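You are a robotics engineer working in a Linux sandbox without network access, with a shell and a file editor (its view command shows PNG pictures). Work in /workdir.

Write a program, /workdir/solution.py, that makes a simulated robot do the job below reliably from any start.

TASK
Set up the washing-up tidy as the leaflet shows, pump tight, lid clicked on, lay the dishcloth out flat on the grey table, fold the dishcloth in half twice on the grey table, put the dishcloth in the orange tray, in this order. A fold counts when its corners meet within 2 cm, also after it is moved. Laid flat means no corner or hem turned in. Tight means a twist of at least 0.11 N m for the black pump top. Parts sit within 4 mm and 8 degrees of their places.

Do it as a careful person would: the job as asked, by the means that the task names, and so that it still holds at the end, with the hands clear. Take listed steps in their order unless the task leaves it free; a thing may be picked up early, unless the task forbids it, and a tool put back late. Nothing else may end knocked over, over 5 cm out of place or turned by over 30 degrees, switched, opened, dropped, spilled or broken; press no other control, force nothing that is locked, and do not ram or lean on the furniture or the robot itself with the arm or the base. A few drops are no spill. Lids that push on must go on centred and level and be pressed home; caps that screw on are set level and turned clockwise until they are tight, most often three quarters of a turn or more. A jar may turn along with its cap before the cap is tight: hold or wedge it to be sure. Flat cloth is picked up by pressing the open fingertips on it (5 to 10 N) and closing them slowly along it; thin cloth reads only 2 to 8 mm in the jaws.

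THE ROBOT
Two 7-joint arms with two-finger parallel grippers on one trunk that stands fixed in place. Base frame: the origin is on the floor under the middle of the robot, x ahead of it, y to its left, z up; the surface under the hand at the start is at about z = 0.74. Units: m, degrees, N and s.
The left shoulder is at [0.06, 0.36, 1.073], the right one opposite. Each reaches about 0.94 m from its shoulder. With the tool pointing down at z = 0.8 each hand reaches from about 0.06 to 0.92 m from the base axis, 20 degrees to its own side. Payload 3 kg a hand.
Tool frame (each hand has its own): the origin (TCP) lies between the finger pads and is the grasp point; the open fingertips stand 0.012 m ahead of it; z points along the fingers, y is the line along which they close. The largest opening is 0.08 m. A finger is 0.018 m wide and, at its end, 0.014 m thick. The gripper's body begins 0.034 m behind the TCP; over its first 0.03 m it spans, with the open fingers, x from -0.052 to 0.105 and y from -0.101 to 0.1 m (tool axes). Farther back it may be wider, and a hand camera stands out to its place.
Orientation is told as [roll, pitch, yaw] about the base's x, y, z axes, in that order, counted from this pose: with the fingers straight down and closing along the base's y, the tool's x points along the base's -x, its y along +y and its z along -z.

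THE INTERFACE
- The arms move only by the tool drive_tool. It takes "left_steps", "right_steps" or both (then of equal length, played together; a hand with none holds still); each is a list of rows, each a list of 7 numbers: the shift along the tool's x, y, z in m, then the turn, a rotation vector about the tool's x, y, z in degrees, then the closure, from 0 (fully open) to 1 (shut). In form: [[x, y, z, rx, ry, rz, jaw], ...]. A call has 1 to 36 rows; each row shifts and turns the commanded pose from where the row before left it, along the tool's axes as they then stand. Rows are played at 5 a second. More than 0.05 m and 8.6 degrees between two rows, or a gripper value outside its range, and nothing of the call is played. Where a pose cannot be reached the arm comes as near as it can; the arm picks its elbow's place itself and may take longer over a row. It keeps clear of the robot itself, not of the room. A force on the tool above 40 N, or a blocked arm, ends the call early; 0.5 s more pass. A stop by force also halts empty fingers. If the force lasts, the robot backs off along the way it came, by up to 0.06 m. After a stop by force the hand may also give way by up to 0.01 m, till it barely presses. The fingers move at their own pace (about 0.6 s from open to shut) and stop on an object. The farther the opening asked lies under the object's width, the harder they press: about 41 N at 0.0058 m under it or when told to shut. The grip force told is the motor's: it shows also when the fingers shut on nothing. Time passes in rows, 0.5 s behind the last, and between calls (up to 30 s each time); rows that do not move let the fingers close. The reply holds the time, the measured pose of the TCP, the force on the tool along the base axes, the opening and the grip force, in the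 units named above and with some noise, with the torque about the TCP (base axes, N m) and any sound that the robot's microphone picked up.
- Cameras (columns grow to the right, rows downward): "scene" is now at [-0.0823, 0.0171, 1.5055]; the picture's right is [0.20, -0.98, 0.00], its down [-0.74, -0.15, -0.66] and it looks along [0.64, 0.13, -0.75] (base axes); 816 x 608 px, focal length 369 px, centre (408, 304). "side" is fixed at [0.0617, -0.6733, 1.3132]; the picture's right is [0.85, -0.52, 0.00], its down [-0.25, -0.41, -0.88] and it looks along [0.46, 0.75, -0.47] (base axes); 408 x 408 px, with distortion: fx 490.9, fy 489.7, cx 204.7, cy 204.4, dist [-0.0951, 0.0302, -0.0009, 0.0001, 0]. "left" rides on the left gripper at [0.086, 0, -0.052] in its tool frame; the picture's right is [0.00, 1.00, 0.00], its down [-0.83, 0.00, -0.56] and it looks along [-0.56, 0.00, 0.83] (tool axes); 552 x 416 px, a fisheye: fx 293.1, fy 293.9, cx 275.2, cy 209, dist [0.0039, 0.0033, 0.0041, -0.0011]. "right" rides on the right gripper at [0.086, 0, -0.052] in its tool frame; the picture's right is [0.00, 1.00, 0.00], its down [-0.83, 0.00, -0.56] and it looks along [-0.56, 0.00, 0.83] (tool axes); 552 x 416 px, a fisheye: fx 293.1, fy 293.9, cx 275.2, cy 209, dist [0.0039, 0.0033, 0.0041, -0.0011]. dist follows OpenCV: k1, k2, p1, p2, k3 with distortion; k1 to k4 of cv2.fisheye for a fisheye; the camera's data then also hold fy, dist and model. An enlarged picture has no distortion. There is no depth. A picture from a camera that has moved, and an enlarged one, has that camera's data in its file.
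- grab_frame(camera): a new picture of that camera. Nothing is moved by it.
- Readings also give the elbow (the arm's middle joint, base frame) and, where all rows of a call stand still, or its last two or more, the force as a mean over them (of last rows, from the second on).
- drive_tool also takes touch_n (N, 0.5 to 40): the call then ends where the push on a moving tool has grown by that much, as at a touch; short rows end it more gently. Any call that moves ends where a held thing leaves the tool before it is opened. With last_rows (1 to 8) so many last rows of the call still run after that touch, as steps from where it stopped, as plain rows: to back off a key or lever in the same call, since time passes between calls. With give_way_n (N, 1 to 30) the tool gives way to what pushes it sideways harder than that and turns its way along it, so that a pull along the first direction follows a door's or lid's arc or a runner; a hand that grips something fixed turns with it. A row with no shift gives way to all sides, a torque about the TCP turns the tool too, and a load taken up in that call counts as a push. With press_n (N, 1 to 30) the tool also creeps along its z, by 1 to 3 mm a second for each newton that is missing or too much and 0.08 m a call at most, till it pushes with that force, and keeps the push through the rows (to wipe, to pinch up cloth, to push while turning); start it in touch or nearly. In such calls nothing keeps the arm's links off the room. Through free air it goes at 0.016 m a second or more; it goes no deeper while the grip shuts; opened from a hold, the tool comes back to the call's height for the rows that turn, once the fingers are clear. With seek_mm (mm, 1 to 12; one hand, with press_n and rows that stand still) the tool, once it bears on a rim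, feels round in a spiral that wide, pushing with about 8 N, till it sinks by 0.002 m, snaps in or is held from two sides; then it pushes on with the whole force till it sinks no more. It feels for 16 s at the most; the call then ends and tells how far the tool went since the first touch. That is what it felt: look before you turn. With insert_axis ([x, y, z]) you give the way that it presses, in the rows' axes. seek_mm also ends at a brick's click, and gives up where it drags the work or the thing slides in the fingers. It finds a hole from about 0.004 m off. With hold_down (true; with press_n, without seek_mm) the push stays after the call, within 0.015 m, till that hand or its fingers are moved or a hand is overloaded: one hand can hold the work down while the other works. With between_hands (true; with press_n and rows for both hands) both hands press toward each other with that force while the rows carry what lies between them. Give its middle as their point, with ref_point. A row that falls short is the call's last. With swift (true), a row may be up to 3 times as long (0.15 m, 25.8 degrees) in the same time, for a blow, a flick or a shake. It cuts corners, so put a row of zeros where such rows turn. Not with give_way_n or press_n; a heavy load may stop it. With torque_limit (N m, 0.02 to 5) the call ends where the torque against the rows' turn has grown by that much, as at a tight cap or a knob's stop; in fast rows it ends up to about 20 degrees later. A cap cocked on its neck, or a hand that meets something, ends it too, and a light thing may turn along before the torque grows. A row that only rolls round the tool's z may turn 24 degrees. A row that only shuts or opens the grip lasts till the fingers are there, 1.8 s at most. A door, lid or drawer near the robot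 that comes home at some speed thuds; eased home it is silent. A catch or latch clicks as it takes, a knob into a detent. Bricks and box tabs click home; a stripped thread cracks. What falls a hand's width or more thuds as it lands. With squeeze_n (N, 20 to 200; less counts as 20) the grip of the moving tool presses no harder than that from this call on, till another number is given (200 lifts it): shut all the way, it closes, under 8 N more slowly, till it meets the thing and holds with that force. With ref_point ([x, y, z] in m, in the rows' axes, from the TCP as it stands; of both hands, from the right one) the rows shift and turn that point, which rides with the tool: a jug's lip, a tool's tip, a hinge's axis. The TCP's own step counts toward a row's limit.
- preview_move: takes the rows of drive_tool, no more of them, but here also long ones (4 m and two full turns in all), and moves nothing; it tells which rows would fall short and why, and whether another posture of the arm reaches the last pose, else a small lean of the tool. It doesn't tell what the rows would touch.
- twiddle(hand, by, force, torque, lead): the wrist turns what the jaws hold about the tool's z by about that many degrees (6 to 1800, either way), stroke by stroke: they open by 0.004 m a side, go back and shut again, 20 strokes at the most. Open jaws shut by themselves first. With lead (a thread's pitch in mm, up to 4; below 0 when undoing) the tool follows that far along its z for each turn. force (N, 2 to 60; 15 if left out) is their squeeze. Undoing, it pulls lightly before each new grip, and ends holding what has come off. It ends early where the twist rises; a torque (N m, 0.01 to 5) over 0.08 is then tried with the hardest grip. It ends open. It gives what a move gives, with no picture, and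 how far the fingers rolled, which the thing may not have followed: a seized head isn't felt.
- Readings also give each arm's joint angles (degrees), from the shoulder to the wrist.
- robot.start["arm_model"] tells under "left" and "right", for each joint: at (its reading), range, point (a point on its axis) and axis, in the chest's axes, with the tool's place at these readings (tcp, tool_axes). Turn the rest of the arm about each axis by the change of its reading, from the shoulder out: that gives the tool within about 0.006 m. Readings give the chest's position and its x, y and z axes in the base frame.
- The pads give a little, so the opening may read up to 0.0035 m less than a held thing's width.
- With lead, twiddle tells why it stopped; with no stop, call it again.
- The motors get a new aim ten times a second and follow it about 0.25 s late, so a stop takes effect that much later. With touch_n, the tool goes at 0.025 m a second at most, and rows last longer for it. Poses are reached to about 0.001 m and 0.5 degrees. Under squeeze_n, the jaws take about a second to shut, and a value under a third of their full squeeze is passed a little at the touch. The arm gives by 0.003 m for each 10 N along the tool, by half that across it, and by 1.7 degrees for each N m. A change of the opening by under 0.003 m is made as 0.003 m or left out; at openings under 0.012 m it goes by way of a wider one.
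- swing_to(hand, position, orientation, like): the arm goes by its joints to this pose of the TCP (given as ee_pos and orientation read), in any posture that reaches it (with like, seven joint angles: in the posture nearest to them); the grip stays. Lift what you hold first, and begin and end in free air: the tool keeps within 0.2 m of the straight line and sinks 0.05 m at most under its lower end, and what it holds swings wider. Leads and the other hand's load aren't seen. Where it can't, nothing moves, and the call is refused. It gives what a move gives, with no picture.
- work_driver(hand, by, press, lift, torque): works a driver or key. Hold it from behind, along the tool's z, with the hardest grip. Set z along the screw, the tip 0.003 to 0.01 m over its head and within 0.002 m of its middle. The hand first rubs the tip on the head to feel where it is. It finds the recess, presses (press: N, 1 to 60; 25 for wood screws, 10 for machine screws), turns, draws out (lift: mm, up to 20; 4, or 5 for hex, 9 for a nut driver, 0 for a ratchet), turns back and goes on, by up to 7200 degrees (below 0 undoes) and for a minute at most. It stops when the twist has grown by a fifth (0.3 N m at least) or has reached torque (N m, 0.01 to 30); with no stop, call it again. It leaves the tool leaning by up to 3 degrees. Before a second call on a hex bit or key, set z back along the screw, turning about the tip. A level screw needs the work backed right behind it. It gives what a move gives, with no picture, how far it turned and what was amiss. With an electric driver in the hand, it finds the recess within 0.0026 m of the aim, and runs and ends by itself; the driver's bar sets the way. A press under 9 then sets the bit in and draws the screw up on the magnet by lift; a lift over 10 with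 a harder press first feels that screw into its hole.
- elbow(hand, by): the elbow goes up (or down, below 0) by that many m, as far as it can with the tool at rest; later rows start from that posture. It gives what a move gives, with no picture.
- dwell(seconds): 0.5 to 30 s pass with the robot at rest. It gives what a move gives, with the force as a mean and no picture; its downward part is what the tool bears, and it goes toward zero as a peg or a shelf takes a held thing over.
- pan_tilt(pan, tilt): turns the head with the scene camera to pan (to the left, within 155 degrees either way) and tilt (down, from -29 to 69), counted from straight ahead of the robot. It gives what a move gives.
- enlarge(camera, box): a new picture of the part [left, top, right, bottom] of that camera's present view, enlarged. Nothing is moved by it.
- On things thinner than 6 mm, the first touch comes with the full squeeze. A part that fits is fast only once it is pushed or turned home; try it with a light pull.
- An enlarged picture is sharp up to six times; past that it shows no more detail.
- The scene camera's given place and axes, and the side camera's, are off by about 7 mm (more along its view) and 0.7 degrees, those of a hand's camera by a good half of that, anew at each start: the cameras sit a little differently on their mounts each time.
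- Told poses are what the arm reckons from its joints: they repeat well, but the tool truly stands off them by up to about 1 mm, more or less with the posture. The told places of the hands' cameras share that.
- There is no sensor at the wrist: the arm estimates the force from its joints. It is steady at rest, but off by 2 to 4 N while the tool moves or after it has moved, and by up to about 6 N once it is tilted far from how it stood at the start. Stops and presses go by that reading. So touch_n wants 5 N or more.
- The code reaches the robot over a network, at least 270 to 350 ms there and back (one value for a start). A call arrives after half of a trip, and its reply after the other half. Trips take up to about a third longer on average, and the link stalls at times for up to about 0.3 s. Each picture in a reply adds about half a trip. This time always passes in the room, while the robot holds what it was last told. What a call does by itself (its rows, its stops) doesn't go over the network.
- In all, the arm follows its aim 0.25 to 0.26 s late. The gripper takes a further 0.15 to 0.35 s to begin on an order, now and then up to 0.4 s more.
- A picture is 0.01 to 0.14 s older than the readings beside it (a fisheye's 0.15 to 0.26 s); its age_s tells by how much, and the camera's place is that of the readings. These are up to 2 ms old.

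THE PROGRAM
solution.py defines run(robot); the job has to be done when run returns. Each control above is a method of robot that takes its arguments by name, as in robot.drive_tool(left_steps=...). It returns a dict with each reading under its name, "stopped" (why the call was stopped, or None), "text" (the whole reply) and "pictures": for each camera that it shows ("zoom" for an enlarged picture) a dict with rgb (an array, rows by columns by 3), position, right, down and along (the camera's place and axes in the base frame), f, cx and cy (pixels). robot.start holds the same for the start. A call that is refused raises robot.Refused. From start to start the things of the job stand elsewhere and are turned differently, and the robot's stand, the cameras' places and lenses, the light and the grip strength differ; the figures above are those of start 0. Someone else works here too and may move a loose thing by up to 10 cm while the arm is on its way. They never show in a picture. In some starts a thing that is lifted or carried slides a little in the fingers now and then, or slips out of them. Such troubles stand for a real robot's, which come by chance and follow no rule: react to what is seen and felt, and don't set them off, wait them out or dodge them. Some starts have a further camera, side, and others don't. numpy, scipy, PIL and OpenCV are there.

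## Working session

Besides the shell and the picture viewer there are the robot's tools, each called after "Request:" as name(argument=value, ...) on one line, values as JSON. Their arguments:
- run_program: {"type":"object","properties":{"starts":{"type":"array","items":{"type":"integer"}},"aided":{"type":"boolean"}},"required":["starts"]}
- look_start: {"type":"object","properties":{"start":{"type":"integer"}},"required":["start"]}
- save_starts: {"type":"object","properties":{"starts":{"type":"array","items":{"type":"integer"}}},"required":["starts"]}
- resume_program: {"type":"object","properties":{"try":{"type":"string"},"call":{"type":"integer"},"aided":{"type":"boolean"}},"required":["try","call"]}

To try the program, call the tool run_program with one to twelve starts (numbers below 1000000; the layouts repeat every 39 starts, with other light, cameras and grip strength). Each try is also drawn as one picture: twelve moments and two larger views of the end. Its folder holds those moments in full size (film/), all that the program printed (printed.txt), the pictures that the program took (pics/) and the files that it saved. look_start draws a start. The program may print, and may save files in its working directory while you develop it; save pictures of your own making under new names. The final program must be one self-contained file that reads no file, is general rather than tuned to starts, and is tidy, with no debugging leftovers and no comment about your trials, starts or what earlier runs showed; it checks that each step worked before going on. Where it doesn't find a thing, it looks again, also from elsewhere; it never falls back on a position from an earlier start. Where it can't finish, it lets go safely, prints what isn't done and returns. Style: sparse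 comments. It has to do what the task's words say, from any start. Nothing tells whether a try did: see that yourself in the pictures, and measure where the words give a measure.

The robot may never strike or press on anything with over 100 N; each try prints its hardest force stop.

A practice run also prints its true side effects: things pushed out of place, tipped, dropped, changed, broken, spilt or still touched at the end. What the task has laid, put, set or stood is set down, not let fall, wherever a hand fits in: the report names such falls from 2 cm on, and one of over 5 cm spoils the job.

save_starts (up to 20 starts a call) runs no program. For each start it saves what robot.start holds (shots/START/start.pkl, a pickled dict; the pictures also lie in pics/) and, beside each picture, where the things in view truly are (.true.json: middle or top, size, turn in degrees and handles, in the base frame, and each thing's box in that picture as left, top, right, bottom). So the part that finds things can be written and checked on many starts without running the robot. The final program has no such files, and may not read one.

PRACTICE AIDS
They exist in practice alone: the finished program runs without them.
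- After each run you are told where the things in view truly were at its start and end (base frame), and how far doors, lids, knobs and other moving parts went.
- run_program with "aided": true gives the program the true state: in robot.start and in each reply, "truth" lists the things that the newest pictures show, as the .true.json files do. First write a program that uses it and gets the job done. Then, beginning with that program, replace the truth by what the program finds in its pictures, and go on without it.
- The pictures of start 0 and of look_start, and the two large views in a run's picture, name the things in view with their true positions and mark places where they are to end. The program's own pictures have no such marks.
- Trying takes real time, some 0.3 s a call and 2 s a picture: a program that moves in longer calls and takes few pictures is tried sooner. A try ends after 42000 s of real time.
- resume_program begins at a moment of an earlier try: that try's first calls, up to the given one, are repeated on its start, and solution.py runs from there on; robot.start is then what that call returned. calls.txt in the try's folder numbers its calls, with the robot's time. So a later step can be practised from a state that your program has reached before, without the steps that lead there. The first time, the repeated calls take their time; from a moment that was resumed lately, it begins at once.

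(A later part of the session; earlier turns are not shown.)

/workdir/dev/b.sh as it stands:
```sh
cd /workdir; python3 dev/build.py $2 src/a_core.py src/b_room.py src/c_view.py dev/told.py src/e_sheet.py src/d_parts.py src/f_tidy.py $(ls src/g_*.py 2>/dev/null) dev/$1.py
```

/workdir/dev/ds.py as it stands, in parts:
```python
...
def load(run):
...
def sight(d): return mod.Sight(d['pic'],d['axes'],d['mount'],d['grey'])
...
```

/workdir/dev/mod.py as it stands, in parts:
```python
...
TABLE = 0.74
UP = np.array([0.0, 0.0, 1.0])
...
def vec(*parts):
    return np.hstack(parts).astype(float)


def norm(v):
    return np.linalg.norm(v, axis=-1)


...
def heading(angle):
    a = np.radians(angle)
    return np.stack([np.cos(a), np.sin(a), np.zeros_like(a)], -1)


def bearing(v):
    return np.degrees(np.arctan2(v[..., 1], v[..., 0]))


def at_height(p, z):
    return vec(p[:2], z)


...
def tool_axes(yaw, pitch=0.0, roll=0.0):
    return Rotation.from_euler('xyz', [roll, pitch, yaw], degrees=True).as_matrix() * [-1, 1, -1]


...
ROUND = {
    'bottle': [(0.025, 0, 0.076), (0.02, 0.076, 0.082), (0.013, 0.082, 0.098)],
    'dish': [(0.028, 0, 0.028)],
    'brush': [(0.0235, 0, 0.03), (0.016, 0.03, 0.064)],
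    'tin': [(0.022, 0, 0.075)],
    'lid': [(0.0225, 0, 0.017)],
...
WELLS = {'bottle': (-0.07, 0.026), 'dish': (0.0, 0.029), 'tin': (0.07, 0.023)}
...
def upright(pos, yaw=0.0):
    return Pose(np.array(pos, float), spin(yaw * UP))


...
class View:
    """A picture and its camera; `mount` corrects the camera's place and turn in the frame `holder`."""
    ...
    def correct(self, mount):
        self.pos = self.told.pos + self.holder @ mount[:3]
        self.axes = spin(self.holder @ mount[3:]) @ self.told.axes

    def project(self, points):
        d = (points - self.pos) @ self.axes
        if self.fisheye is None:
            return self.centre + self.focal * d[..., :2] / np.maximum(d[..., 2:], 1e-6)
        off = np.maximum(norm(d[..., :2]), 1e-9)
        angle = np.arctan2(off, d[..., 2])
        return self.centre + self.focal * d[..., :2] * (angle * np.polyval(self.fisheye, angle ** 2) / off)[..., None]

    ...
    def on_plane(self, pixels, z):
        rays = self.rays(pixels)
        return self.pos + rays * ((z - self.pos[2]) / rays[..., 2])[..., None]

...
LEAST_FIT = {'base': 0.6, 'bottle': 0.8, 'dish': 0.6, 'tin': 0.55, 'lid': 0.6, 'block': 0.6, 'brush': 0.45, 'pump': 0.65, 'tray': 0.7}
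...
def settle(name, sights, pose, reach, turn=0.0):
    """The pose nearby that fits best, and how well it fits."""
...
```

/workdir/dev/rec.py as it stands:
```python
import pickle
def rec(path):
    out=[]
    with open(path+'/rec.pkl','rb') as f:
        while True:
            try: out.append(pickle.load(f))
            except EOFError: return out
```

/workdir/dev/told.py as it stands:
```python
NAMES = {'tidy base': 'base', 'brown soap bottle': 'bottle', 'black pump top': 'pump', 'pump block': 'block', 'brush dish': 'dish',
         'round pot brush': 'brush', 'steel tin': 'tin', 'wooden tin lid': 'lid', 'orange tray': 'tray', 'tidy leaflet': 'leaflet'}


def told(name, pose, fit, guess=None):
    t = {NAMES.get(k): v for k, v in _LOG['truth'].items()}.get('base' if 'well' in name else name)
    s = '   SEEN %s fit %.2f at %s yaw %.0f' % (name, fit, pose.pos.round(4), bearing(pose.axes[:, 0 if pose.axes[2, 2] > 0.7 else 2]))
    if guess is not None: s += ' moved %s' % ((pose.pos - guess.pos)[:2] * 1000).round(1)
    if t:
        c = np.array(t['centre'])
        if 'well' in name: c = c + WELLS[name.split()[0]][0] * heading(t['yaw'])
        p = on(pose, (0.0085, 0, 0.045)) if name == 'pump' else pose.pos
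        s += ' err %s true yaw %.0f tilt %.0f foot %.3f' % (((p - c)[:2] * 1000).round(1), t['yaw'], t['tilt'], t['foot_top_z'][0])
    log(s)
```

```bash
cd /workdir; cat src/f_tidy.py
```

```text
# ---------------------------------------------------------------- setting up the tidy

YAWS = np.arange(-180, 180, 10.0)
RISE = 0.12


def holder_of(name):
    return STACKED[name][0] if name in STACKED else 'base'


def tool_on(pose, grip):
    return Pose(on(pose, grip.pos), pose.axes @ grip.axes)


def collar_yaws(pump):
    level = bearing(np.cross(UP, pump.axes[:, 2]) @ pump.axes) + 90
    return (level, level + 180) if lies(pump) else YAWS[np.abs(wrap(YAWS, 180)) <= 40]


class Tidy:
    """The left hand sets up the tidy. A grip is the tool's pose in the frame of the part."""

    def __init__(self, body, room, eyes):
        self.body, self.room, self.eyes, self.hand = body, room, eyes, body.left
        self.origin = None

    def set_up(self):
        for name in PARTS:
            self.insist(self.fit, name)
            if name == 'pump':
                self.insist(self.screw_down)
        self.insist(self.click_lid)

    def insist(self, step, *arguments):
        for tries_left in range(5, -1, -1):
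            try:
                return step(*arguments)
            except Trouble as trouble:
                log('TROUBLE', trouble)  #DEV
                self.withdraw()
                if not tries_left:
                    raise trouble
                self.eyes.survey()

    def withdraw(self):
        """Sets down what is held where it came from, lets go and lifts the hand."""
        hand = self.hand
        if self.origin and hand.gap > 0.003:
            hand.move(at_height(hand.pos, max(hand.pos[2], TABLE + 0.17)))
            hand.swing([self.origin], self.room.solids())
            self.lower(self.origin.pos, 0.01)
        self.let_go(0.012)
        hand.move(at_height(hand.pos, max(hand.pos[2], TABLE + 0.2)), step=0.02)

    def reach(self, pos, axes=None):
        if self.hand.move(pos, axes, touch_n=8)['stopped']:
            raise Trouble('something is in the way')

    def lower(self, pos, slowly):
        """Goes down till the held part bears; gives how far above `pos` that is."""
        if not self.hand.move(pos + slowly * UP, touch_n=8)['stopped']:
            self.hand.move(pos - 0.006 * UP, touch_n=6, step=0.005)
        log('   short by %.4f' % (self.hand.pos[2] - pos[2]))  #DEV
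        return self.hand.pos[2] - pos[2]

    def let_go(self, wider):
        hand = self.hand
        hand.move(hand.pos + 0.0005 * UP)
        hand.set_gap(min(hand.gap + wider, OPEN))
        self.origin, hand.load = None, np.zeros((0, 4))

    def picks(self, name, grips, width):
        pose = self.room.things[name]
        options = [(*tool_on(pose, grip), 0, grip) for grip in grips]
        return self.hand.stations(options, self.room.solids(name), width + 0.02, RISE, 0.0015, near=solids_of(name, pose))

    def puts(self, name, grip):
        room, holder, seat = self.room, holder_of(name), self.room.seat(name)
        options = [(*tool_on(upright(seat, yaw), grip), 0, grip) for yaw in YAWS]
        rise = max(PARTS[name].sink + 0.03, TABLE + 0.12 - seat[2])
        return self.hand.stations(options, room.solids(name, holder), PARTS[name].width + 0.008, rise, 0.0015, near=solids_of(holder, room.things[holder]))

    def plan(self, name):
        """Stations at the part with a grip that also serves at its seat."""
        pose, part, best = self.room.things[name], PARTS[name], (99, None)
        for rank, lean in enumerate((45, 55, 35, 65) if lies(pose) else (0, 10, 20, 30, 40, 50, 60)):
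            for pitch, height in lattice(list({lean, -lean}), part.grips):
                extra = rank + 30 * (height - part.grips[0])
                if extra + 0.5 > best[0]:
                    continue
                if name in ('dish', 'lid', 'pump') and not lies(pose):
                    height += 0.009 * np.sin(np.radians(lean)) + 0.004 * (name == 'pump')
                picks = self.picks(name, [Pose(height * UP, tool_axes(yaw, pitch)) for yaw in (collar_yaws(pose) if name == 'pump' else YAWS)], part.width)
                puts = picks and self.puts(name, picks[0].tag)
                if puts and extra + picks[0].cost + puts[0].cost < best[0]:
                    best = extra + picks[0].cost + puts[0].cost, picks
                    log('PLAN', name, round(best[0], 1), pitch, round(height, 4), 'room %.4f %.4f' % (picks[0].room, puts[0].room))  #DEV
        return best[1]

    def pick(self, name, stations, width):
        hand, room = self.hand, self.room
        if not stations:
            raise Trouble(f'the {name} cannot be reached')
        hand.set_gap(width + 0.02)
        station = hand.swing(stations, room.solids())
        self.reach(station.pos + 0.07 * UP)
        grip = station.tag
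        pos, axes = tool_on(self.eyes.confirm(name, self.eyes.look(wide=True), room.things[name], turn=10 * (name == 'pump')), grip)
        hand.move(pos + 0.06 * UP, axes)
        self.reach(pos)
        hand.set_gap(0)
        log('   gap', hand.gap)  #DEV
        if abs(hand.gap + 0.0013 - width) > 0.0035:
            raise Trouble(f'the grip on the {name} has missed')
        self.origin = station._replace(pos=pos, axes=axes, above=pos + RISE * UP)
        hand.load = spheres_of(name, Pose(-grip.pos @ grip.axes, grip.axes.T))
        del room.things[name]
        if hand.move(pos + RISE * UP, step=0.02)['stopped'] or hand.gap < width - 0.008:
            raise Trouble(f'the {name} has slipped')
        return grip

    def fit(self, name):
        hand, room, part = self.hand, self.room, PARTS[name]
        if norm(room.things[name].pos - room.seat(name)) < 0.004:
            return room.fitted.append(name)
        stations = self.plan(name)
        if not stations and lies(room.things[name]):
            self.lay_pump_free()
            stations = self.plan(name)
        grip = self.pick(name, stations, part.width)
        station = hand.swing(self.puts(name, grip), room.solids(), level=None if name == 'pump' else 12)
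        if hand.gap < part.width - 0.008:
            raise Trouble(f'the {name} has slipped')
        seat = self.find_seat(name)
        pos, room.offered, self.body.heard = seat + grip.pos, name, ''
        hand.move(at_height(pos, hand.aim.pos[2]))
        allowed = 0.0065 if name == 'pump' else 0.003
        if self.lower(pos, part.sink + 0.006 if name != 'pump' else 0.015) > allowed:
            hand.press(9, 10, seek_mm=4)
            log('   short by %.4f' % (hand.pos[2] - pos[2]))  #DEV
            if hand.pos[2] - pos[2] > allowed + min(part.sink / 4, 0.005):
                raise Trouble(f'the {name} does not go into its place')
        if name in ('pump', 'lid'):
            hand.press(*((8, 5) if name == 'pump' else (21, 10)))
        self.let_go(0.025 if name == 'pump' else 0.01)
        expected = upright(at_height(hand.pos, seat[2] + 0.003 * (name == 'pump')), bearing((hand.axes @ grip.axes.T)[:, 0]))
        hand.move(at_height(hand.pos, station.above[2]))
        room.things[name] = self.eyes.confirm(name, self.eyes.look(wide=True), expected, 0.003, 15 * (name == 'pump'), 0.6)
        room.fitted.append(name)

    def find_seat(self, name):
        room, holder, sight = self.room, holder_of(name), self.eyes.look(wide=True)
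        if holder != 'base':
            seen = self.eyes.confirm(holder, sight, room.things[holder], share=0.7)
            if name != 'pump' or norm(seen.pos - room.things[holder].pos) > 0.003:
                room.things[holder] = seen
            return room.seat(name)
        room.move_base(self.eyes.confirm('base', sight, room.things['base'], turn=5, share=0.7))
        well, fit = settle(name + ' well', [sight], upright(at_height(room.seat(name), TABLE)), 0.002)
        told(name + ' well', well, fit, upright(at_height(room.seat(name), TABLE)))  #DEV
        return well.pos + WELL_FLOOR * UP if fit > 0.35 else room.seat(name)

    def lay_pump_free(self):
        """A pump that cannot be taken as needed is taken in any other way and laid down in the open."""
        hand, room = self.hand, self.room
        pump = room.things['pump']
        top = bearing(UP @ pump.axes)
        holds = {0.034: [Pose(COLLAR * UP + 0.004 * heading(top), tool_axes(yaw, pitch)) for yaw in collar_yaws(pump) for pitch in range(-120, 121, 15)],
                 0.04: [Pose(0.07 * UP + 0.0165 * side + shift * np.cross(side, UP), np.c_[np.cross(side, axis), axis, -side])
                        for side in heading(top + np.arange(-30, 31, 15)) for axis in (UP, -UP) for shift in (0, 0.005, -0.005)],
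                 0.006: [Pose(z * UP + 0.003 * side, spin(pitch * np.cross(side, UP)) @ np.c_[axis, np.cross(axis, side), -side])
                         for side in heading(top + np.arange(-30, 31, 15)) for axis in (UP, -UP) for z in (0.03, 0.015) for pitch in (0, 17, -17, 35)]}
        choices = [(self.picks('pump', [g for g in grips if (pump.axes @ g.axes)[2, 2] < -0.75], width), width) for width, grips in holds.items()]
        stations, width = min(choices, key=lambda c: c[0][0].cost + 2 * (c[1] < 0.01) if c[0] else 99)
        grip = self.pick('pump', stations, width)
        solids = room.solids()[1:]
        spots = lattice(room.front + np.arange(0.09, 0.33, 0.035), room.wall - np.arange(0.13, 0.5, 0.04), np.arange(0, 360, 30))
        poses = [lying(spot, spot[2], np.sign(pump.axes[2, 1]), False) for spot in spots]
        again = [(*tool_on(pose, Pose(0.062 * UP, tool_axes(yaw, pitch))), 0, pose) for pose in poses
                 if clearance(solids, spheres_of('pump', pose)) > 0.015 for yaw in collar_yaws(pose) for pitch in (45, -45)]
        again = hand.stations(again, room.solids(), 0.054, RISE, 0.0015, keep=150) if again else []
        options = [(*tool_on(s.tag, grip), s.cost + crowding(clearance(solids, spheres_of('pump', s.tag)) / 4), grip) for s in again]
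        station = hand.swing(hand.stations(options, solids, width + 0.015, RISE) if options else [], room.solids())
        log('PLAN relay', width, station.pos, round(station.cost, 1))  #DEV
        self.lower(station.pos, 0.008)
        self.let_go(0.012)
        hand.move(station.above)
        self.eyes.survey()

    def plan_strokes(self):
        """Stations at the pump from which the hand can turn it clockwise by a quarter turn."""
        hand, room = self.hand, self.room
        pos = room.seat('pump') + 0.065 * UP
        solids, best = room.solids('pump', 'bottle'), (99, None)
        turns = spin(np.r_[0:-91:-10][:, None] * UP)[:, None]
        for rank, pitch in enumerate((0, 15, -15, 30, -30)):
            stations = best[0] > rank + 1 and hand.stations([(pos, tool_axes(yaw, pitch), 0, None) for yaw in YAWS], solids, OPEN, 0.07)
            if not stations:
                continue
            axes = turns @ np.array([s.axes for s in stations])
            q, fine = hand.chain.follow(np.array([s.q for s in stations]), np.broadcast_to(pos, axes.shape[:-1]), axes)
            space = np.minimum(clearance(solids, carried(np.vstack([PALM, finger_spheres(OPEN)]), pos, axes)), clearance(solids, hand.chain.spheres(q)) / 2).min(0)
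            cost = (np.array([s.cost for s in stations]) + rank + crowding(space) + 99 * ((space < 0.002) | ~fine.all(0))
                    + np.maximum(15 - hand.chain.leeway(q).min(0), 0) / 5 + np.maximum(45 - q[..., 3].min(0), 0) / 10)
            if cost.min() < best[0]:
                best = cost.min(), [stations[i] for i in np.argsort(cost) if cost[i] < 99]
                log('PLAN strokes', round(best[0], 1), pitch, round(bearing(-best[1][0].axes[:, 0])))  #DEV
        if not best[1]:
            raise Trouble('there is no room to turn the pump')
        return best[1]

    def stroke(self, station, most, force=0, parts=1):
        """Grips the collar clear of the spout and turns it clockwise by up to `most`; gives the angle and the mean twist."""
        hand, pump = self.hand, self.room.things['pump']
        grip, notch = at_height(pump.pos, station.pos[2]), 2.5
        fingers = np.vstack([finger_spheres(gap) for gap in (0.034, 0.046, 0.058)] + [PALM])
        free = clearance(solids_of('pump', pump)[-1:], carried(fingers, grip, spin(np.arange(0, 360, notch)[:, None] * UP) @ station.axes)) > 0.001
        late = lambda turned: next((n for n in range(36) if free[turned - n]), 99)
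        most = max(round(most / notch), 1)
        if late(0) > 36:
            raise Trouble('the spout is in the way')
        turn = notch * max(range(1, min(36 - late(0), most) + 1), key=lambda n: 1.01 * n - late(n) * (n < most))
        way = hand.path(grip + 0.012 * UP, spin(-notch * late(0) * UP) @ station.axes, turn=8.4)
        self.body.play({hand: way + hand.path(grip, start=way[-1])})
        hand.set_gap(0)
        if abs(hand.gap - 0.033) > 0.003:
            raise Trouble('the grip on the pump has missed')
        way, twists = hand.path(grip - GIVE * force * UP, count=2), []
        for _ in range(parts):
            way += hand.path(axes=spin(-turn / parts * UP) @ hand.aim.axes, turn=8.4, start=way[-1] if way else None)
            if self.body.play({hand: way})['stopped']:
                raise Trouble('the pump jams')
            way, twists = [], twists + [hand.torque[2]]
        log('   stroke late %.0f turn %.0f force %.0f twist %.2f z %.4f' % (notch * late(0), turn, hand.force[2], np.mean(twists), hand.pos[2]))  #DEV
        self.room.things['pump'] = Pose(pump.pos, spin(-turn * UP) @ pump.axes)
        self.body.play({hand: [(grip, hand.aim.axes, 1), (grip, hand.aim.axes, 0)]})
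        return turn, np.mean(twists)

    def find_pump(self, station):
        """Looks at the pump on the bottle; gives how far its spout is anticlockwise of where the leaflet shows it."""
        room = self.room
        self.hand.move(station.above, station.axes, turn=8.4)
        sight = self.eyes.look(wide=True)
        pump = self.eyes.confirm('pump', sight, room.things['pump'], turn=60)
        room.move_base(self.eyes.confirm('base', sight, room.things['base'], turn=8, share=0.5))
        room.things['pump'] = pump
        return wrap(bearing(pump.axes[:, 0]) - bearing(room.things['base'].axes[:, 0]) + 90)

    def screw_down(self):
        """Pressed into its well, the bottle holds against the twist; unpressed, it turns along till the spout points right."""
        self.hand.set_gap(OPEN)
        station = self.hand.swing(self.plan_strokes(), self.room.solids())
        self.find_pump(station)
        turned = 0
        while turned < 600:
            turned += self.stroke(station, 90, 10 if turned < 400 else 22)[0]
        for force in (29, 32, 34):
            twist = self.stroke(station, 45, force, 6)[1] - self.stroke(station, 45, 0, 6)[1]
            log('   twist %.2f' % twist)  #DEV
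            if twist > 0.12:
                break
        for _ in range(3):
            rest = self.find_pump(station)
            log('   spout off %.0f' % rest)  #DEV
            if abs(rest) < 6:
                break
            rest %= 360
            while rest > 1.5:
                rest -= self.stroke(station, rest)[0]

    def click_lid(self):
        hand, room = self.hand, self.room
        for force in (30, 35):
            if 'snap' in self.body.heard:
                return
            hand.set_gap(0.012)
            options = [(room.things['lid'].pos + 0.029 * UP, tool_axes(yaw, pitch), abs(pitch) / 10, None) for yaw in YAWS for pitch in (0, 15, -15, 30, -30)]
            station = hand.swing(hand.stations(options, room.solids('lid', 'tin'), 0.012, 0.07), room.solids())
            lid = self.eyes.confirm('lid', self.eyes.look(wide=True), room.things['lid'], share=0.6)
            self.lower(lid.pos + 0.029 * UP, 0.01)
            hand.press(force, 12)
            hand.move(station.above)
```

```bash
cd /workdir; cat dev/ds.py dev/v11.py dev/v12.py; ls runs | tail -30; ls runs/026_start39 runs/026_start39/pics
```

```text
"""Pictures of a run with hand axes, mount and truth."""
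import sys,glob,json,re; sys.path.insert(0,'/workdir/dev')
import numpy as np, cv2, mod
from mod import *
from rec import rec
from told import NAMES
def load(run):
    R=rec(run); files=[f for f in sorted(glob.glob(run+'/pics/*.png')) if not f.split('/')[-1].startswith('000')]
    m=re.search(r'mount \[([^\]]*)\]',open(run+'/log.txt').read()); mount=np.array(m.group(1).split(),float)/np.repeat([1000,1],3) if m else np.zeros(6)
    out=[]; T={}; axes=None; k=0; grey=None
    for i,(c,a,r) in enumerate(R):
        for t in r.get('truth') or []: T={**T,NAMES.get(t['name'],t['name']):t}
        if 'left_orientation' in r: axes=tool_axes(*r['left_orientation'][::-1]); pos=np.array(r['left_ee_pos']); gap=r['left_finger_gap']
        if c in('enlarge','grab_frame'):
            if k>=len(files): break
            f=files[k]; k+=1; p=json.load(open(f[:-3]+'json')); p['rgb']=cv2.imread(f)[...,::-1]
            if grey is None:
                v=View(p); grey=np.median(v.sample(ground_grid(vec(0.58,0.22,TABLE),0.12,0.005),shades(v.rgb)),(0,1))
            out.append(dict(n=i+1,file=f,pic=p,axes=axes,pos=pos,gap=gap,mount=mount,grey=grey,T=T,wide=c=='grab_frame',fresh={NAMES.get(t['name'],t['name']) for t in r.get('truth') or []}))
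    return out
def sight(d): return mod.Sight(d['pic'],d['axes'],d['mount'],d['grey'])
def crop(d,point,half=0.06,size=220,image=None):
    v=View(d['pic'],d['axes'],d['mount']); c=v.project(np.array(point,float)); r=half*v.focal[0]/norm(point-v.pos)
    M=np.array([[size/2/r,0,size/2-c[0]*size/2/r],[0,size/2/r,size/2-c[1]*size/2/r]])
    im=np.ascontiguousarray(d['pic']['rgb'][...,::-1]) if image is None else image
    return cv2.warpAffine(im,M,(size,size),flags=cv2.INTER_CUBIC),M
if __name__=='__main__':
    from sheet import sheet
    ims=[];L=[]
    for run in sorted(glob.glob('/workdir/runs/026_start*')):
        D=load(run); print(run,len(D),D[0]['pic'].keys() if run.endswith('39') else '',D[0]['T']['pump'] if run.endswith('39') else '')
        c=0
        for d in D:
            t=d['T'].get('pump')
            if not t or 'pump' not in d['fresh']: continue
            if (d['wide'] and norm(d['pos']-t['centre'])<.16 and c<4): ims.append(crop(d,np.array(t['centre']))[0]); L.append('%s #%d t%.0f'%(run[-2:],d['n'],t['tilt'])); c+=1
    sheet(ims,'/workdir/dev/v/a.png',7,1,L)
from v10 import *
ims=[];L=[]
for s,ns in ((49,(5,7,9,21,38)),(40,(52,58)),(42,(73,79)),(52,(82,86))):
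    D={d['n']:d for d in load('/workdir/runs/026_start%d'%s)}
    for n in ns:
        if n not in D: print('no',s,n); continue
        d=D[n]; t=d['T']['pump']; p0=true_pump(t); S=[sight(d)]
        p,fit=settle('pump',S,p0,.008,20); ims.append(draw(d,'pump head',[p0,p],on(p0,UP*.07),.04,360)); L.append('%d#%d %.2f %s %.0f'%(s,n,fit,((on(p,COLLAR*UP)-on(p0,COLLAR*UP))[:2]*1000).round(1),spin_of(p.axes@p0.axes.T)[2]))
sheet(ims,'v/a.png',5,1,L)
ims=[];L=[];E=[]
for run in sorted(glob.glob('/workdir/runs/026_start*')):
    for d in load(run):
        t=d['T'].get('bottle'); tp=d['T']['pump']
        if not d['wide'] or t['tilt']>3 or 'bottle' not in d['fresh'] or norm((d['pos']-t['centre'])[:2])>.02 or (tp['tilt']<30 and norm(np.subtract(tp['centre'],t['centre'])[:2])<.02 and tp['foot_top_z'][0]<.8) or t['foot_top_z'][0]>.75: continue
        p0=upright(at_height(t['centre'],t['foot_top_z'][0])); S=[sight(d)]; r=[]
        sh=mod.SHAPES.pop('bottle'); r.append(settle('bottle',S,p0,.012)); mod.SHAPES['bottle']=sh; r.append(settle('bottle',S,p0,.012))
        e=[(p.pos-p0.pos)@tool_axes(bearing(-d['axes'][:,0]))*1000 for p,_ in r]; E.append([x[:2] for x in e])
        ims.append(draw(d,'bottle',[p0,r[1][0]],p0.pos+.06*UP,.06,260)); L.append('%s#%d %s %s'%(run[-2:],d['n'],e[0][:2].round(1),e[1][:2].round(1)))
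print(np.mean(E,0),np.std(E,0),np.abs(E).max(0)); sheet(ims,'v/b.png',7,1,L)
from ds import *
mod.told=lambda *a:None; mod.log=lambda *a:None
def hover_errors(D,mount,first):
    E=[]
    for d in D:
        if not d['wide'] or d['n']<=first: continue
        d=dict(d,mount=mount); T=d['T']; t=T['bottle']; tp=T['pump']; b=T['base']; A=tool_axes(bearing(-d['axes'][:,0]))
        if t['tilt']<3 and 'bottle' in d['fresh'] and norm((d['pos']-t['centre'])[:2])<.02 and not(tp['tilt']<30 and norm(np.subtract(tp['centre'],t['centre'])[:2])<.02 and tp['foot_top_z'][0]<.8) and t['foot_top_z'][0]<.75:
            p0=upright(at_height(t['centre'],t['foot_top_z'][0])); p,_=settle('bottle',[sight(d)],p0,.012); E.append(((p.pos-p0.pos)@A*1000)[:2])
    return np.round(E,1).tolist()
for run in sorted(glob.glob('/workdir/runs/026_start*'))[int(sys.argv[1])::2]:
    D=load(run); k=next(i for i,d in enumerate(D) if d['wide']); T=D[k]['T']
    room=Room(); room.things={n:upright(at_height(np.array(T[n]['centre']),TABLE),T[n]['yaw']) for n in('base','bottle','dish','tin','lid')}
    class B: left=None
    e=Eyes(B,room); S=[sight(d) for d in D[k-4:k-1]]
    print(run[-2:],'old',(D[0]['mount']*np.repeat([1000,1],3)).round(2),hover_errors(D,D[0]['mount'],0))
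    e.calibrate(S+[sight(D[k])]); print('   +1',(e.mount*np.repeat([1000,1],3)).round(2),hover_errors(D,e.mount,0))
016_start11
016_start14
016_start15
016_start16
016_start2
016_start3
016_start7
016_start8
016_start9
017_start0
018_start0
019_start0
020_start0
021_start0
022_start0
023_start0
024_start0
025_start0
026_start39
026_start40
026_start42
026_start43
026_start45
026_start47
026_start48
026_start49
026_start50
026_start51
026_start52
026_start55
runs/026_start39:
calls.txt
film
film.png
log.txt
pics
printed.txt
rec.pkl
solution.py

runs/026_start39/pics:
000_left.json
000_left.png
000_right.json
000_right.png
000_scene.json
000_scene.png
000_side.json
000_side.png
003_zoom.json
003_zoom.png
006_zoom.json
006_zoom.png
009_zoom.json
009_zoom.png
012_zoom.json
012_zoom.png
015_zoom.json
015_zoom.png
020_left.json
020_left.png
028_left.json
028_left.png
037_left.json
037_left.png
042_left.json
042_left.png
050_zoom.json
050_zoom.png
052_zoom.json
052_zoom.png
055_zoom.json
055_zoom.png
060_left.json
060_left.png
071_zoom.json
071_zoom.png
073_zoom.json
073_zoom.png
076_zoom.json
076_zoom.png
081_left.json
081_left.png
087_zoom.json
087_zoom.png
090_zoom.json
090_zoom.png
092_zoom.json
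092_zoom.png
097_left.json
097_left.png
103_zoom.json
103_zoom.png
105_zoom.json
105_zoom.png
108_zoom.json
108_zoom.png
113_left.json
113_left.png
120_zoom.json
120_zoom.png
122_zoom.json
122_zoom.png
124_zoom.json
124_zoom.png
129_left.json
129_left.png
```

```bash
cd /workdir; cut -c1-230 runs/026_start39/log.txt | head -120
```

```text
  #1 t2.5 swing  R[0.3998,-0.3602,1.1004] o[-0.1,-0.1,0.1] F[1.1,-0.6,1.4] T[0.4,0.0,-0.11] g0.0799  
  #2 t4.9 swing  L[0.5384,0.2838,1.1602] o[0.1,22.1,-15.2] F[-0.6,-0.2,-0.8] T[-0.01,0.03,0.04] g0.0799  
  #3 t-1.0 enlar {'camera': 'left', 'box': [110, 0, 440, 295]}   {'1.20 times; it has an f, cx and cy of its own': ''}
edges 0.3915 0.5985
  #4 t7.6 swing  L[0.6736,0.3283,1.1602] o[0.2,21.9,-29.7] F[-1.3,-2.3,-1.3] T[0.18,-0.1,0.01] g0.0799  
  #5 t-1.0 enlar {'camera': 'left', 'box': [110, 0, 440, 295]}   {'1.20 times; it has an f, cx and cy of its own': ''}
  #6 t11.0 swing  L[0.5959,0.328,1.1219] o[0.1,7.1,50.3] F[-0.3,-0.1,-0.6] T[0.25,-0.02,0.09] g0.0799  
  #7 t-1.0 enlar {'camera': 'left', 'box': [110, 0, 440, 295]}   {'1.20 times; it has an f, cx and cy of its own': ''}
  #8 t16.6 swing  L[0.6245,0.3647,1.1244] o[0.1,12.2,-120.0] F[-0.6,-0.5,-0.1] T[0.15,-0.08,0.18] g0.0799  
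  #9 t-1.0 enlar {'camera': 'left', 'box': [110, 0, 440, 295]}   {'1.20 times; it has an f, cx and cy of its own': ''}
   SEEN base fit 0.98 at [0.7374 0.3974 0.74  ] yaw 90 err [ 0.4 -0.6] true yaw 91 tilt 0 foot 0.740
   SEEN bottle fit 1.24 at [0.5281 0.5047 0.74  ] yaw 0 err [1.1 1.7] true yaw 24 tilt 0 foot 0.740
   SEEN dish fit 0.94 at [0.479  0.2953 0.74  ] yaw 0 err [1.  0.3] true yaw 95 tilt 0 foot 0.740
   SEEN tin fit 0.89 at [0.612 0.523 0.74 ] yaw 0 err [ 2. -2.] true yaw -11 tilt 0 foot 0.740
   SEEN lid fit 1.01 at [0.6389 0.2429 0.74  ] yaw 0 err [-0.1  0.9] true yaw -25 tilt 0 foot 0.740
   SEEN block fit 1.19 at [0.5907 0.4208 0.74  ] yaw 18 err [ 1.7 -0.2] true yaw -72 tilt 0 foot 0.740
   SEEN brush fit 0.84 at [0.4862 0.3842 0.74  ] yaw 0 err [1.2 1.2] true yaw 107 tilt 0 foot 0.740
   SEEN pump fit 1.29 at [0.4051 0.186  0.7763] yaw 128 err [-233.6 -112.8] true yaw -64 tilt 90 foot 0.728
mount [ 1.0513  0.4177 -1.9089  0.254   0.0784  0.0409] rms 0.47 trusted 21.0
   SEEN base fit 1.29 at [0.7373 0.3967 0.74  ] yaw 90 err [ 0.3 -1.3] true yaw 91 tilt 0 foot 0.740
   SEEN bottle fit 1.62 at [0.5277 0.5034 0.74  ] yaw 0 err [0.7 0.4] true yaw 24 tilt 0 foot 0.740
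   SEEN dish fit 1.34 at [0.4776 0.2944 0.74  ] yaw 0 err [-0.4 -0.6] true yaw 95 tilt 0 foot 0.740
   SEEN tin fit 1.34 at [0.611 0.524 0.74 ] yaw 0 err [ 1. -1.] true yaw -11 tilt 0 foot 0.740
   SEEN lid fit 1.22 at [0.6387 0.2411 0.74  ] yaw 0 err [-0.3 -0.9] true yaw -25 tilt 0 foot 0.740
   SEEN block fit 1.38 at [0.5898 0.4208 0.74  ] yaw 18 err [ 0.8 -0.2] true yaw -72 tilt 0 foot 0.740
   SEEN brush fit 0.92 at [0.4853 0.3831 0.74  ] yaw 0 err [0.3 0.1] true yaw 107 tilt 0 foot 0.740
   SEEN pump fit 1.22 at [0.4035 0.1836 0.7763] yaw 127 err [-234.4 -114.3] true yaw -64 tilt 90 foot 0.728
edges 0.3895 0.5975
  #10 t36.9 swing  L[0.6293,0.0051,1.1545] o[0.2,2.1,-90.1] F[-0.9,-0.9,-1.1] T[0.13,-0.16,0.14] g0.0799  
  #11 t-1.0 enlar {'camera': 'left', 'box': [110, 0, 440, 295]}   {'1.20 times; it has an f, cx and cy of its own': ''}
   SEEN tray fit 1.13 at [ 0.5554 -0.1817  0.74  ] yaw 84 err [-0.6 -0.7] true yaw -96 tilt 0 foot 0.740
PLAN bottle 1.9 0.0 0.069 room 0.0050 0.0630
PLAN bottle 1.4 0.0 0.074 room 0.0100 0.0680
  #12 t40.8 drive[1]  L[0.6296,0.0044,1.1545] o[-0.3,2.0,-90.1] F[-0.8,-0.5,-1.7] T[0.03,-0.15,0.07] g0.0699  
  #13 t44.0 swing  L[0.5276,0.5037,0.9338] o[-0.2,-0.1,49.8] F[-0.1,-1.7,-0.5] T[0.18,-0.06,0.15] g0.0699  
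  #14 t47.0 drive[2] {'touch_n': 8} L[0.5276,0.5036,0.8835] o[-0.1,0.0,50.2] F[-0.6,-2.5,-0.9] T[0.45,0.02,0.18] g0.0699  
  #15 t-1.0 grab_ {'camera': 'left'}   
   SEEN bottle fit 1.67 at [0.5269 0.503  0.74  ] yaw 0 moved [-0.8 -0.4] err [-0.1  0. ] true yaw 24 tilt 0 foot 0.740
  #16 t48.8 drive[1]  L[0.5266,0.5034,0.8747] o[-0.1,-0.1,50.2] F[0.4,-2.3,-0.6] T[0.26,-0.06,-0.01] g0.0699  
  #17 t52.1 drive[2] {'touch_n': 8} L[0.5272,0.5036,0.8139] o[-0.1,-0.1,50.2] F[0.3,-0.8,0.8] T[0.1,0.12,0.18] g0.0699  
  #18 t54.0 drive[1]  L[0.527,0.5036,0.8139] o[-0.1,-0.1,50.2] F[0.4,-0.8,0.7] T[0.1,0.14,0.18] g0.0489  
   gap 0.0489
  #19 t56.2 drive[6]  L[0.5265,0.5033,0.9344] o[-0.1,0.0,50.2] F[0.2,-0.2,-2.5] T[0.14,-0.08,0.03] g0.0489  
  #20 t58.8 swing  L[0.7378,0.3266,0.9339] o[-0.1,0.1,0.1] F[0.3,-1.5,-0.1] T[0.22,0.16,0.05] g0.0486  
  #21 t-1.0 grab_ {'camera': 'left'}   
   SEEN base fit 1.26 at [0.7363 0.3978 0.74  ] yaw 90 moved [-1.1  1.1] err [-0.7 -0.2] true yaw 91 tilt 0 foot 0.740
   SEEN bottle well fit 0.81 at [0.7364 0.3277 0.74  ] yaw 0 moved [-0.1 -0.2] err [-1.8 -0.3] true yaw 91 tilt 0 foot 0.740
  #22 t60.7 drive[1]  L[0.7366,0.3276,0.9342] o[-0.1,0.1,0.2] F[0.0,-1.5,-0.2] T[0.17,0.1,0.0] g0.0486  
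  #23 t65.3 drive[4] {'touch_n': 8} L[0.7366,0.3275,0.842] o[-0.1,0.1,0.2] F[-0.3,-1.0,-0.9] T[0.14,0.09,0.22] g0.0486  
  #24 t67.5 drive[6] {'touch_n': 6} L[0.737,0.3276,0.8199] o[-0.1,0.1,0.2] F[-0.6,-1.5,-0.1] T[0.29,-0.29,0.06] g0.0486 STOP:row 6 (left hand): touch 
   short by -0.0001
  #25 t68.6 drive[1]  L[0.7369,0.3276,0.8199] o[-0.1,0.1,0.2] F[-0.8,-1.4,-0.5] T[0.27,-0.28,0.06] g0.0486  
  #26 t69.9 drive[1]  L[0.7369,0.3276,0.8199] o[-0.1,0.1,0.2] F[-0.9,-1.5,-0.5] T[0.28,-0.27,0.07] g0.0586  
  #27 t71.6 drive[4]  L[0.7356,0.3273,0.9337] o[-0.1,0.1,0.2] F[-0.1,-2.9,-1.7] T[0.47,-0.09,0.23] g0.0586  
  #28 t-1.0 grab_ {'camera': 'left'}   
   SEEN bottle fit 1.66 at [0.7378 0.328  0.746 ] yaw -50 moved [0.9 0.4] err [ 1.8 -0. ] true yaw -23 tilt 0 foot 0.746
PLAN pump 7.9 -55.0 0.062 room 0.0034 0.0257
PLAN pump 7.0 -65.0 0.062 room 0.0030 0.0240
  #29 t74.0 drive[1]  L[0.7356,0.3272,0.9336] o[-0.1,0.1,0.2] F[-0.2,-2.6,-1.2] T[0.39,-0.13,0.17] g0.0537  
  #30 t77.9 swing  L[0.3677,0.2313,0.8779] o[-0.1,42.6,126.6] F[-1.4,1.2,-1.5] T[-0.15,-0.2,0.1] g0.0537  
  #31 t80.8 drive[2] {'touch_n': 8} L[0.3684,0.2311,0.8282] o[-0.1,42.6,126.5] F[-0.9,0.2,-0.9] T[0.15,-0.14,0.32] g0.0537  
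  #32 t-1.0 grab_ {'camera': 'left'}   
   SEEN pump fit 0.51 at [0.3913 0.1778 0.7763] yaw 133 moved [-12.2  -5.7] err [-249.8 -123.9] true yaw -64 tilt 90 foot 0.728
TROUBLE the pump is not where it was
  #33 t82.6 drive[1]  L[0.3684,0.2311,0.8288] o[-0.1,42.6,126.5] F[-0.9,0.6,-1.6] T[0.03,-0.2,0.25] g0.0537  
  #34 t84.1 drive[1]  L[0.3684,0.2311,0.8287] o[-0.1,42.6,126.5] F[-0.9,0.6,-1.4] T[0.03,-0.2,0.25] g0.0656  
  #35 t86.3 drive[6]  L[0.3689,0.2308,0.9398] o[-0.1,42.6,126.5] F[0.4,-0.2,-0.2] T[0.17,-0.18,0.18] g0.0656  
  #36 t88.7 swing  L[0.5201,0.2793,1.0795] o[-32.5,37.0,47.9] F[-0.6,0.3,-0.4] T[-0.07,-0.24,0.1] g0.0656  
  #37 t91.7 swing  L[0.6712,0.3875,1.1594] o[-0.2,22.0,29.9] F[-1.6,-1.9,-0.8] T[0.14,-0.25,0.19] g0.0656  
  #38 t-1.0 enlar {'camera': 'left', 'box': [110, 0, 440, 295]}   {'1.20 times; it has an f, cx and cy of its own': ''}
  #39 t94.8 swing  L[0.6025,0.3207,1.1223] o[-0.2,7.0,65.2] F[-0.1,-0.7,-0.8] T[0.17,0.07,0.25] g0.0656  
  #40 t-1.0 enlar {'camera': 'left', 'box': [110, 0, 440, 295]}   {'1.20 times; it has an f, cx and cy of its own': ''}
  #41 t100.7 swing  L[0.6226,0.3632,1.1245] o[-0.1,12.1,-120.0] F[-0.3,-1.1,-1.3] T[0.15,-0.01,0.14] g0.0656  
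  #42 t-1.0 enlar {'camera': 'left', 'box': [110, 0, 440, 295]}   {'1.20 times; it has an f, cx and cy of its own': ''}
   SEEN base fit 1.10 at [0.7371 0.3969 0.74  ] yaw 90 err [ 0.1 -1.1] true yaw 90 tilt 0 foot 0.740
   SEEN dish fit 1.33 at [0.4777 0.2944 0.74  ] yaw 0 err [-0.3 -0.6] true yaw 95 tilt 0 foot 0.740
   SEEN tin fit 1.28 at [0.611 0.524 0.74 ] yaw 0 err [ 1. -1.] true yaw -11 tilt 0 foot 0.740
   SEEN lid fit 1.20 at [0.6386 0.2413 0.74  ] yaw 0 err [-0.4 -0.7] true yaw -25 tilt 0 foot 0.740
   SEEN block fit 1.37 at [0.5898 0.4208 0.74  ] yaw 18 err [ 0.8 -0.2] true yaw -72 tilt 0 foot 0.740
   SEEN brush fit 0.90 at [0.4849 0.3829 0.74  ] yaw 0 err [-0.1 -0.1] true yaw 107 tilt 0 foot 0.740
   SEEN pump fit 1.31 at [0.4001 0.1861 0.7763] yaw 157 err [-248.2 -131.8] true yaw -64 tilt 90 foot 0.728
  #43 t115.0 drive[1]  L[0.6226,0.3632,1.1245] o[-0.1,12.0,-119.9] F[-0.3,-1.2,-1.3] T[0.17,0.0,0.15] g0.0537  
  #44 t117.6 swing  L[0.3468,0.2088,0.8823] o[0.2,-12.6,156.6] F[-1.0,-0.8,-0.5] T[0.14,-0.18,0.1] g0.0537  
  #45 t120.5 drive[2] {'touch_n': 8} L[0.347,0.2089,0.8328] o[0.1,-12.6,156.7] F[-1.8,-1.4,-1.0] T[0.19,-0.05,0.2] g0.0537  
  #46 t-1.0 grab_ {'camera': 'left'}   
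   SEEN pump fit 0.70 at [0.3967 0.1773 0.7763] yaw 152 moved [-3.4 -8.8] err [-250.7 -137.4] true yaw -64 tilt 90 foot 0.728
  #47 t122.2 drive[1]  L[0.3457,0.2042,0.8231] o[0.1,-12.6,152.2] F[-0.4,-1.5,-1.2] T[0.28,-0.02,0.25] g0.0537  
  #48 t125.5 drive[2] {'touch_n': 8} L[0.3458,0.2038,0.7628] o[0.1,-12.6,152.3] F[1.1,-1.7,-0.6] T[0.32,0.23,0.15] g0.0537  
  #49 t127.2 drive[1]  L[0.3458,0.2038,0.7629] o[0.1,-12.6,152.3] F[1.1,-1.9,-0.8] T[0.34,0.24,0.15] g0.0000  
   gap 0.0
TROUBLE the grip on the pump has missed
  #50 t128.2 drive[1]  L[0.3457,0.2038,0.7629] o[0.1,-12.6,152.3] F[1.2,-1.8,-0.6] T[0.33,0.24,0.14] g0.0000  
  #51 t129.8 drive[1]  L[0.3456,0.2039,0.7633] o[0.1,-12.6,152.3] F[1.1,-1.3,-0.8] T[0.21,0.37,0.02] g0.0119  
  #52 t132.5 drive[9]  L[0.3451,0.2042,0.9401] o[0.1,-12.5,152.3] F[-1.4,-2.0,0.8] T[0.29,-0.21,0.07] g0.0119  
  #53 t137.3 swing  L[0.6712,0.3274,1.1594] o[-0.2,22.1,-29.8] F[-1.2,-1.6,-1.2] T[0.35,-0.08,-0.19] g0.0119  
  #54 t-1.0 enlar {'camera': 'left', 'box': [110, 0, 440, 295]}   {'1.20 times; it has an f, cx and cy of its own': ''}
  #55 t140.7 swing  L[0.5935,0.3273,1.1222] o[0.1,6.9,50.0] F[-1.3,-0.4,-0.5] T[0.17,-0.19,0.09] g0.0119  
  #56 t-1.0 enlar {'camera': 'left', 'box': [110, 0, 440, 295]}   {'1.20 times; it has an f, cx and cy of its own': ''}
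  #57 t146.4 swing  L[0.623,0.3635,1.1245] o[0.0,12.0,-120.1] F[-0.2,-0.7,0.2] T[0.12,0.01,0.06] g0.0119  
  #58 t-1.0 enlar {'camera': 'left', 'box': [110, 0, 440, 295]}   {'1.20 times; it has an f, cx and cy of its own': ''}
   SEEN base fit 1.09 at [0.737  0.3967 0.74  ] yaw 90 err [-0.  -1.3] true yaw 90 tilt 0 foot 0.740
   SEEN dish fit 1.33 at [0.4775 0.2943 0.74  ] yaw 0 err [-0.5 -0.7] true yaw 95 tilt 0 foot 0.740
   SEEN tin fit 1.31 at [0.6109 0.5238 0.74  ] yaw 0 err [ 0.9 -1.2] true yaw -11 tilt 0 foot 0.740
   SEEN lid fit 1.20 at [0.6384 0.2411 0.74  ] yaw 0 err [-0.6 -0.9] true yaw -25 tilt 0 foot 0.740
   SEEN block fit 1.37 at [0.5898 0.4208 0.74  ] yaw 18 err [ 0.8 -0.2] true yaw -72 tilt 0 foot 0.740
   SEEN brush fit 0.91 at [0.4852 0.3831 0.74  ] yaw 0 err [0.2 0.1] true yaw 107 tilt 0 foot 0.740
   SEEN pump fit 1.25 at [0.3928 0.1758 0.757 ] yaw 107 err [-233.6 -110.3] true yaw -64 tilt 90 foot 0.728
PLAN pump 3.9 -45.0 0.062 room 0.0019 0.0276
  #59 t161.1 drive[1]  L[0.6229,0.3635,1.1244] o[0.0,12.0,-120.0] F[-0.4,-0.8,0.3] T[0.12,-0.01,0.07] g0.0537  
  #60 t165.6 swing  L[0.3747,0.2348,0.8773] o[0.0,44.8,106.8] F[-1.3,-1.5,-1.5] T[0.07,-0.22,0.31] g0.0537  
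  #61 t168.5 drive[2] {'touch_n': 8} L[0.3746,0.2351,0.827] o[-0.1,44.8,106.6] F[-0.3,-0.2,-0.1] T[0.05,-0.11,0.26] g0.0537  
  #62 t-1.0 grab_ {'camera': 'left'}   
   SEEN pump fit 0.52 at [0.3808 0.1796 0.757 ] yaw 104 moved [-12.    3.8] err [-243.3 -105.5] true yaw -64 tilt 90 foot 0.728
TROUBLE the pump is not where it was
  #63 t170.4 drive[1]  L[0.3745,0.2351,0.8269] o[-0.1,44.8,106.6] F[-0.3,-0.3,-0.1] T[0.06,-0.12,0.27] g0.0537  
  #64 t171.8 drive[1]  L[0.3746,0.2351,0.8274] o[-0.1,44.8,106.6] F[-0.7,0.0,-0.2] T[0.04,-0.09,0.2] g0.0656  
  #65 t174.0 drive[6]  L[0.3744,0.2355,0.9396] o[0.0,44.7,106.7] F[0.2,0.1,-2.1] T[-0.07,-0.18,0.07] g0.0656  
  #66 t178.0 swing  L[0.6717,0.3277,1.1595] o[-0.3,21.9,-30.0] F[-1.1,-1.8,0.5] T[0.19,-0.02,0.14] g0.0656  
  #67 t-1.0 enlar {'camera': 'left', 'box': [110, 0, 440, 295]}   {'1.20 times; it has an f, cx and cy of its own': ''}
  #68 t181.6 swing  L[0.5936,0.3267,1.122] o[-0.2,7.0,50.1] F[-1.5,-0.9,-0.3] T[0.38,-0.1,0.06] g0.0656  
```

```bash
cd /workdir; sh dev/b.sh r_asm mod; cat > dev/v13.py <<'E'
from ds import *
import pickle
mod.told=lambda *a:None; mod.log=lambda *a:None
out={}
for run in sorted(glob.glob('/workdir/runs/026_start*'))[int(sys.argv[1])::2]:
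    D=load(run); obs=[]
    for d in D[1:40]:
        T=d['T']; S=sight(d)
        items={}
        if 'base' in T and 'base' in d['fresh'] and T['base']['tilt']<1:
            for n,(x,_) in WELLS.items():
                c=at_height(np.array(T['base']['centre']),TABLE)+x*heading(T['base']['yaw'])
                if n in T and norm((np.array(T[n]['centre'])-c)[:2])<.01: continue
                items[n+' well']=(upright(c),0.022)
        for n in('bottle','dish','tin','lid'):
            if n in T and n in d['fresh'] and T[n]['tilt']<1 and T[n]['foot_top_z'][0]<.748:
                if n=='bottle' and norm(np.subtract(T['pump']['centre'],T[n]['centre'])[:2])<.02 and T['pump']['foot_top_z'][0]<.8: continue
                items[n]=(upright(at_height(np.array(T[n]['centre']),T[n]['foot_top_z'][0])),ROUND[n][-1][-1])
        for n,(p0,h) in items.items():
            px=S.project(p0.pos+h*UP); H,W=S.rgb.shape[:2]
            if not(30<px[0]<W-30 and 30<px[1]<H-30): continue
            p,fit=settle(n,[S],p0,.008)
            if fit>LEAST_FIT.get(n,.5): obs.append(dict(n=d['n'],name=n,wide=d['wide'],true=p0.pos+h*UP,px=S.project(p.pos+h*UP),fit=fit,pic={k:(v if k!='rgb' else np.zeros((1,1,3))) for k,v in d['pic'].items()},axes=d['axes'],pos=d['pos']))
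    out[run[-2:]]=(D[0]['mount'],obs)
pickle.dump(out,open('/workdir/dev/obs%s.pkl'%sys.argv[1],'wb'))
E
cd dev; (python3 v13.py 0 & python3 v13.py 1; wait); cat > v14.py <<'E'
from ds import *
import pickle
O={**pickle.load(open('obs0.pkl','rb')),**pickle.load(open('obs1.pkl','rb'))}
np.set_printoptions(precision=2,suppress=True,linewidth=200)
K=np.repeat([1000,1],3); res={}; dm=[]
for s,(m0,obs) in sorted(O.items()):
    V=[View(o['pic'],o['axes']) for o in obs]
    def err(m):
        r=[]
        for v,o in zip(V,obs):
            v.correct(m); r.append((v.on_plane(o['px'],o['true'][2])-o['true'])@tool_axes(bearing(-o['axes'][:,0])))
        return np.array(r)[:,:2]
    u=np.repeat([.004,.4],3)
    m=least_squares(lambda m:vec(err(m).ravel()/.0005,m/u),m0,x_scale=u,loss='soft_l1').x
    e=err(m)*1000; dm.append((m0-m)*K)
    print(s,len(obs),sum(o['wide'] for o in obs),'cal',m0*K,'true',m*K,'rms',np.sqrt(np.median(e**2,0)), 'age',{round(o['pic'].get('age_s',0),2) for o in obs})
    for o,x in zip(obs,e): res.setdefault((o['name'],o['wide']),[]).append(x)
print('cal-true',np.mean(dm,0),np.std(dm,0))
for k,v in sorted(res.items()): print(k,len(v),np.median(v,0),np.std(v,0))
E
python3 v14.py
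```

```text
39 126 15 cal [ 1.05  0.42 -1.91  0.25  0.08  0.04] true [ 1.43 -0.85 -2.44  0.17  0.07 -0.27] rms [0.56 0.49] age {0.17, 0.2, 0.18, 0.21, 0.19}
40 166 33 cal [ 0.82 -3.61 -2.09  0.13 -0.33  0.02] true [ 0.48 -3.52 -2.58  0.23 -0.3  -0.31] rms [0.4  0.28] age {0.22, 0.24, 0.23, 0.21}
42 180 29 cal [-5.35  2.86  2.26 -0.07 -0.13 -0.11] true [-4.43  3.24  2.51  0.21 -0.23 -0.63] rms [0.33 0.34] age {0.21, 0.2, 0.18, 0.19}
43 112 7 cal [-2.16  3.73  1.65  0.05  0.17  0.19] true [-2.66  2.74  1.94 -0.02  0.21 -0.01] rms [0.38 0.29] age {0.24, 0.25, 0.22, 0.23}
45 164 15 cal [-0.27  3.51 -0.97 -0.41 -0.14 -0.05] true [ 1.13  5.19  1.35 -0.25 -0.37  0.13] rms [0.31 0.23] age {0.19, 0.17, 0.18, 0.15, 0.16}
47 205 52 cal [-0.26  0.8  -2.86 -0.01 -0.17  0.02] true [ 0.34  3.27 -2.86 -0.05 -0.28  0.64] rms [1.48 0.65] age {0.22, 0.21, 0.2, 0.23}
48 140 11 cal [ 1.25  0.35 -4.46  0.37  0.03  0.01] true [ 1.27  0.25 -3.    0.27 -0.    0.35] rms [0.81 0.54] age {0.19, 0.21, 0.2, 0.18}
49 133 16 cal [-6.09  0.28  2.22  0.31 -0.09  0.06] true [-5.    1.57  3.88  0.68 -0.16  0.05] rms [0.91 0.78] age {0.21, 0.2, 0.18, 0.19}
50 139 22 cal [-3.88  3.29 -2.16  0.38  0.11  0.24] true [-4.09  3.31 -1.87  0.38  0.23  0.25] rms [0.97 0.82] age {0.22, 0.24, 0.23, 0.25}
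51 166 13 cal [ 2.16 -0.1  -8.19  0.24  0.08  0.17] true [  1.26   1.49 -11.83   0.4    0.32   0.33] rms [0.82 0.78] age {0.2, 0.22, 0.21, 0.23}
52 150 25 cal [ 1.14 -1.1   2.24  0.18 -0.43  0.24] true [ 0.11 -1.7   0.94  0.18 -0.13  0.19] rms [0.71 1.03] age {0.22, 0.21, 0.2, 0.19, 0.23}
55 150 18 cal [-0.6  -1.66 -4.78  0.06 -0.   -0.12] true [-0.55 -1.65 -4.11  0.18 -0.04 -0.5 ] rms [0.39 0.26] age {0.22, 0.24, 0.23, 0.25}
cal-true [-0.12 -0.38 -0.08 -0.07 -0.01  0.04] [0.74 1.1  1.48 0.14 0.14 0.32]
('bottle', False) 157 [-0.39  0.05] [0.93 0.87]
('bottle', True) 35 [-1.05  0.08] [1.17 0.93]
('bottle well', False) 133 [-0.1 -0. ] [1.04 0.82]
('bottle well', True) 31 [ 0.05 -0.21] [0.91 0.5 ]
('dish', False) 262 [0.   0.02] [1.08 0.93]
('dish', True) 35 [ 0.07 -0.22] [1.   1.19]
('dish well', False) 246 [0.04 0.02] [0.91 0.77]
('dish well', True) 58 [ 0.13 -0.18] [0.75 0.79]
('lid', False) 255 [-0.08  0.11] [1.4  0.92]
('lid', True) 13 [-0.16  0.25] [1.43 1.09]
('tin', False) 261 [ 0.23 -0.07] [1.11 0.83]
('tin', True) 30 [-0.1   0.07] [1.85 1.2 ]
('tin well', False) 261 [-0.03  0.08] [0.99 0.9 ]
('tin well', True) 54 [0.2  0.03] [0.8  0.94]
```

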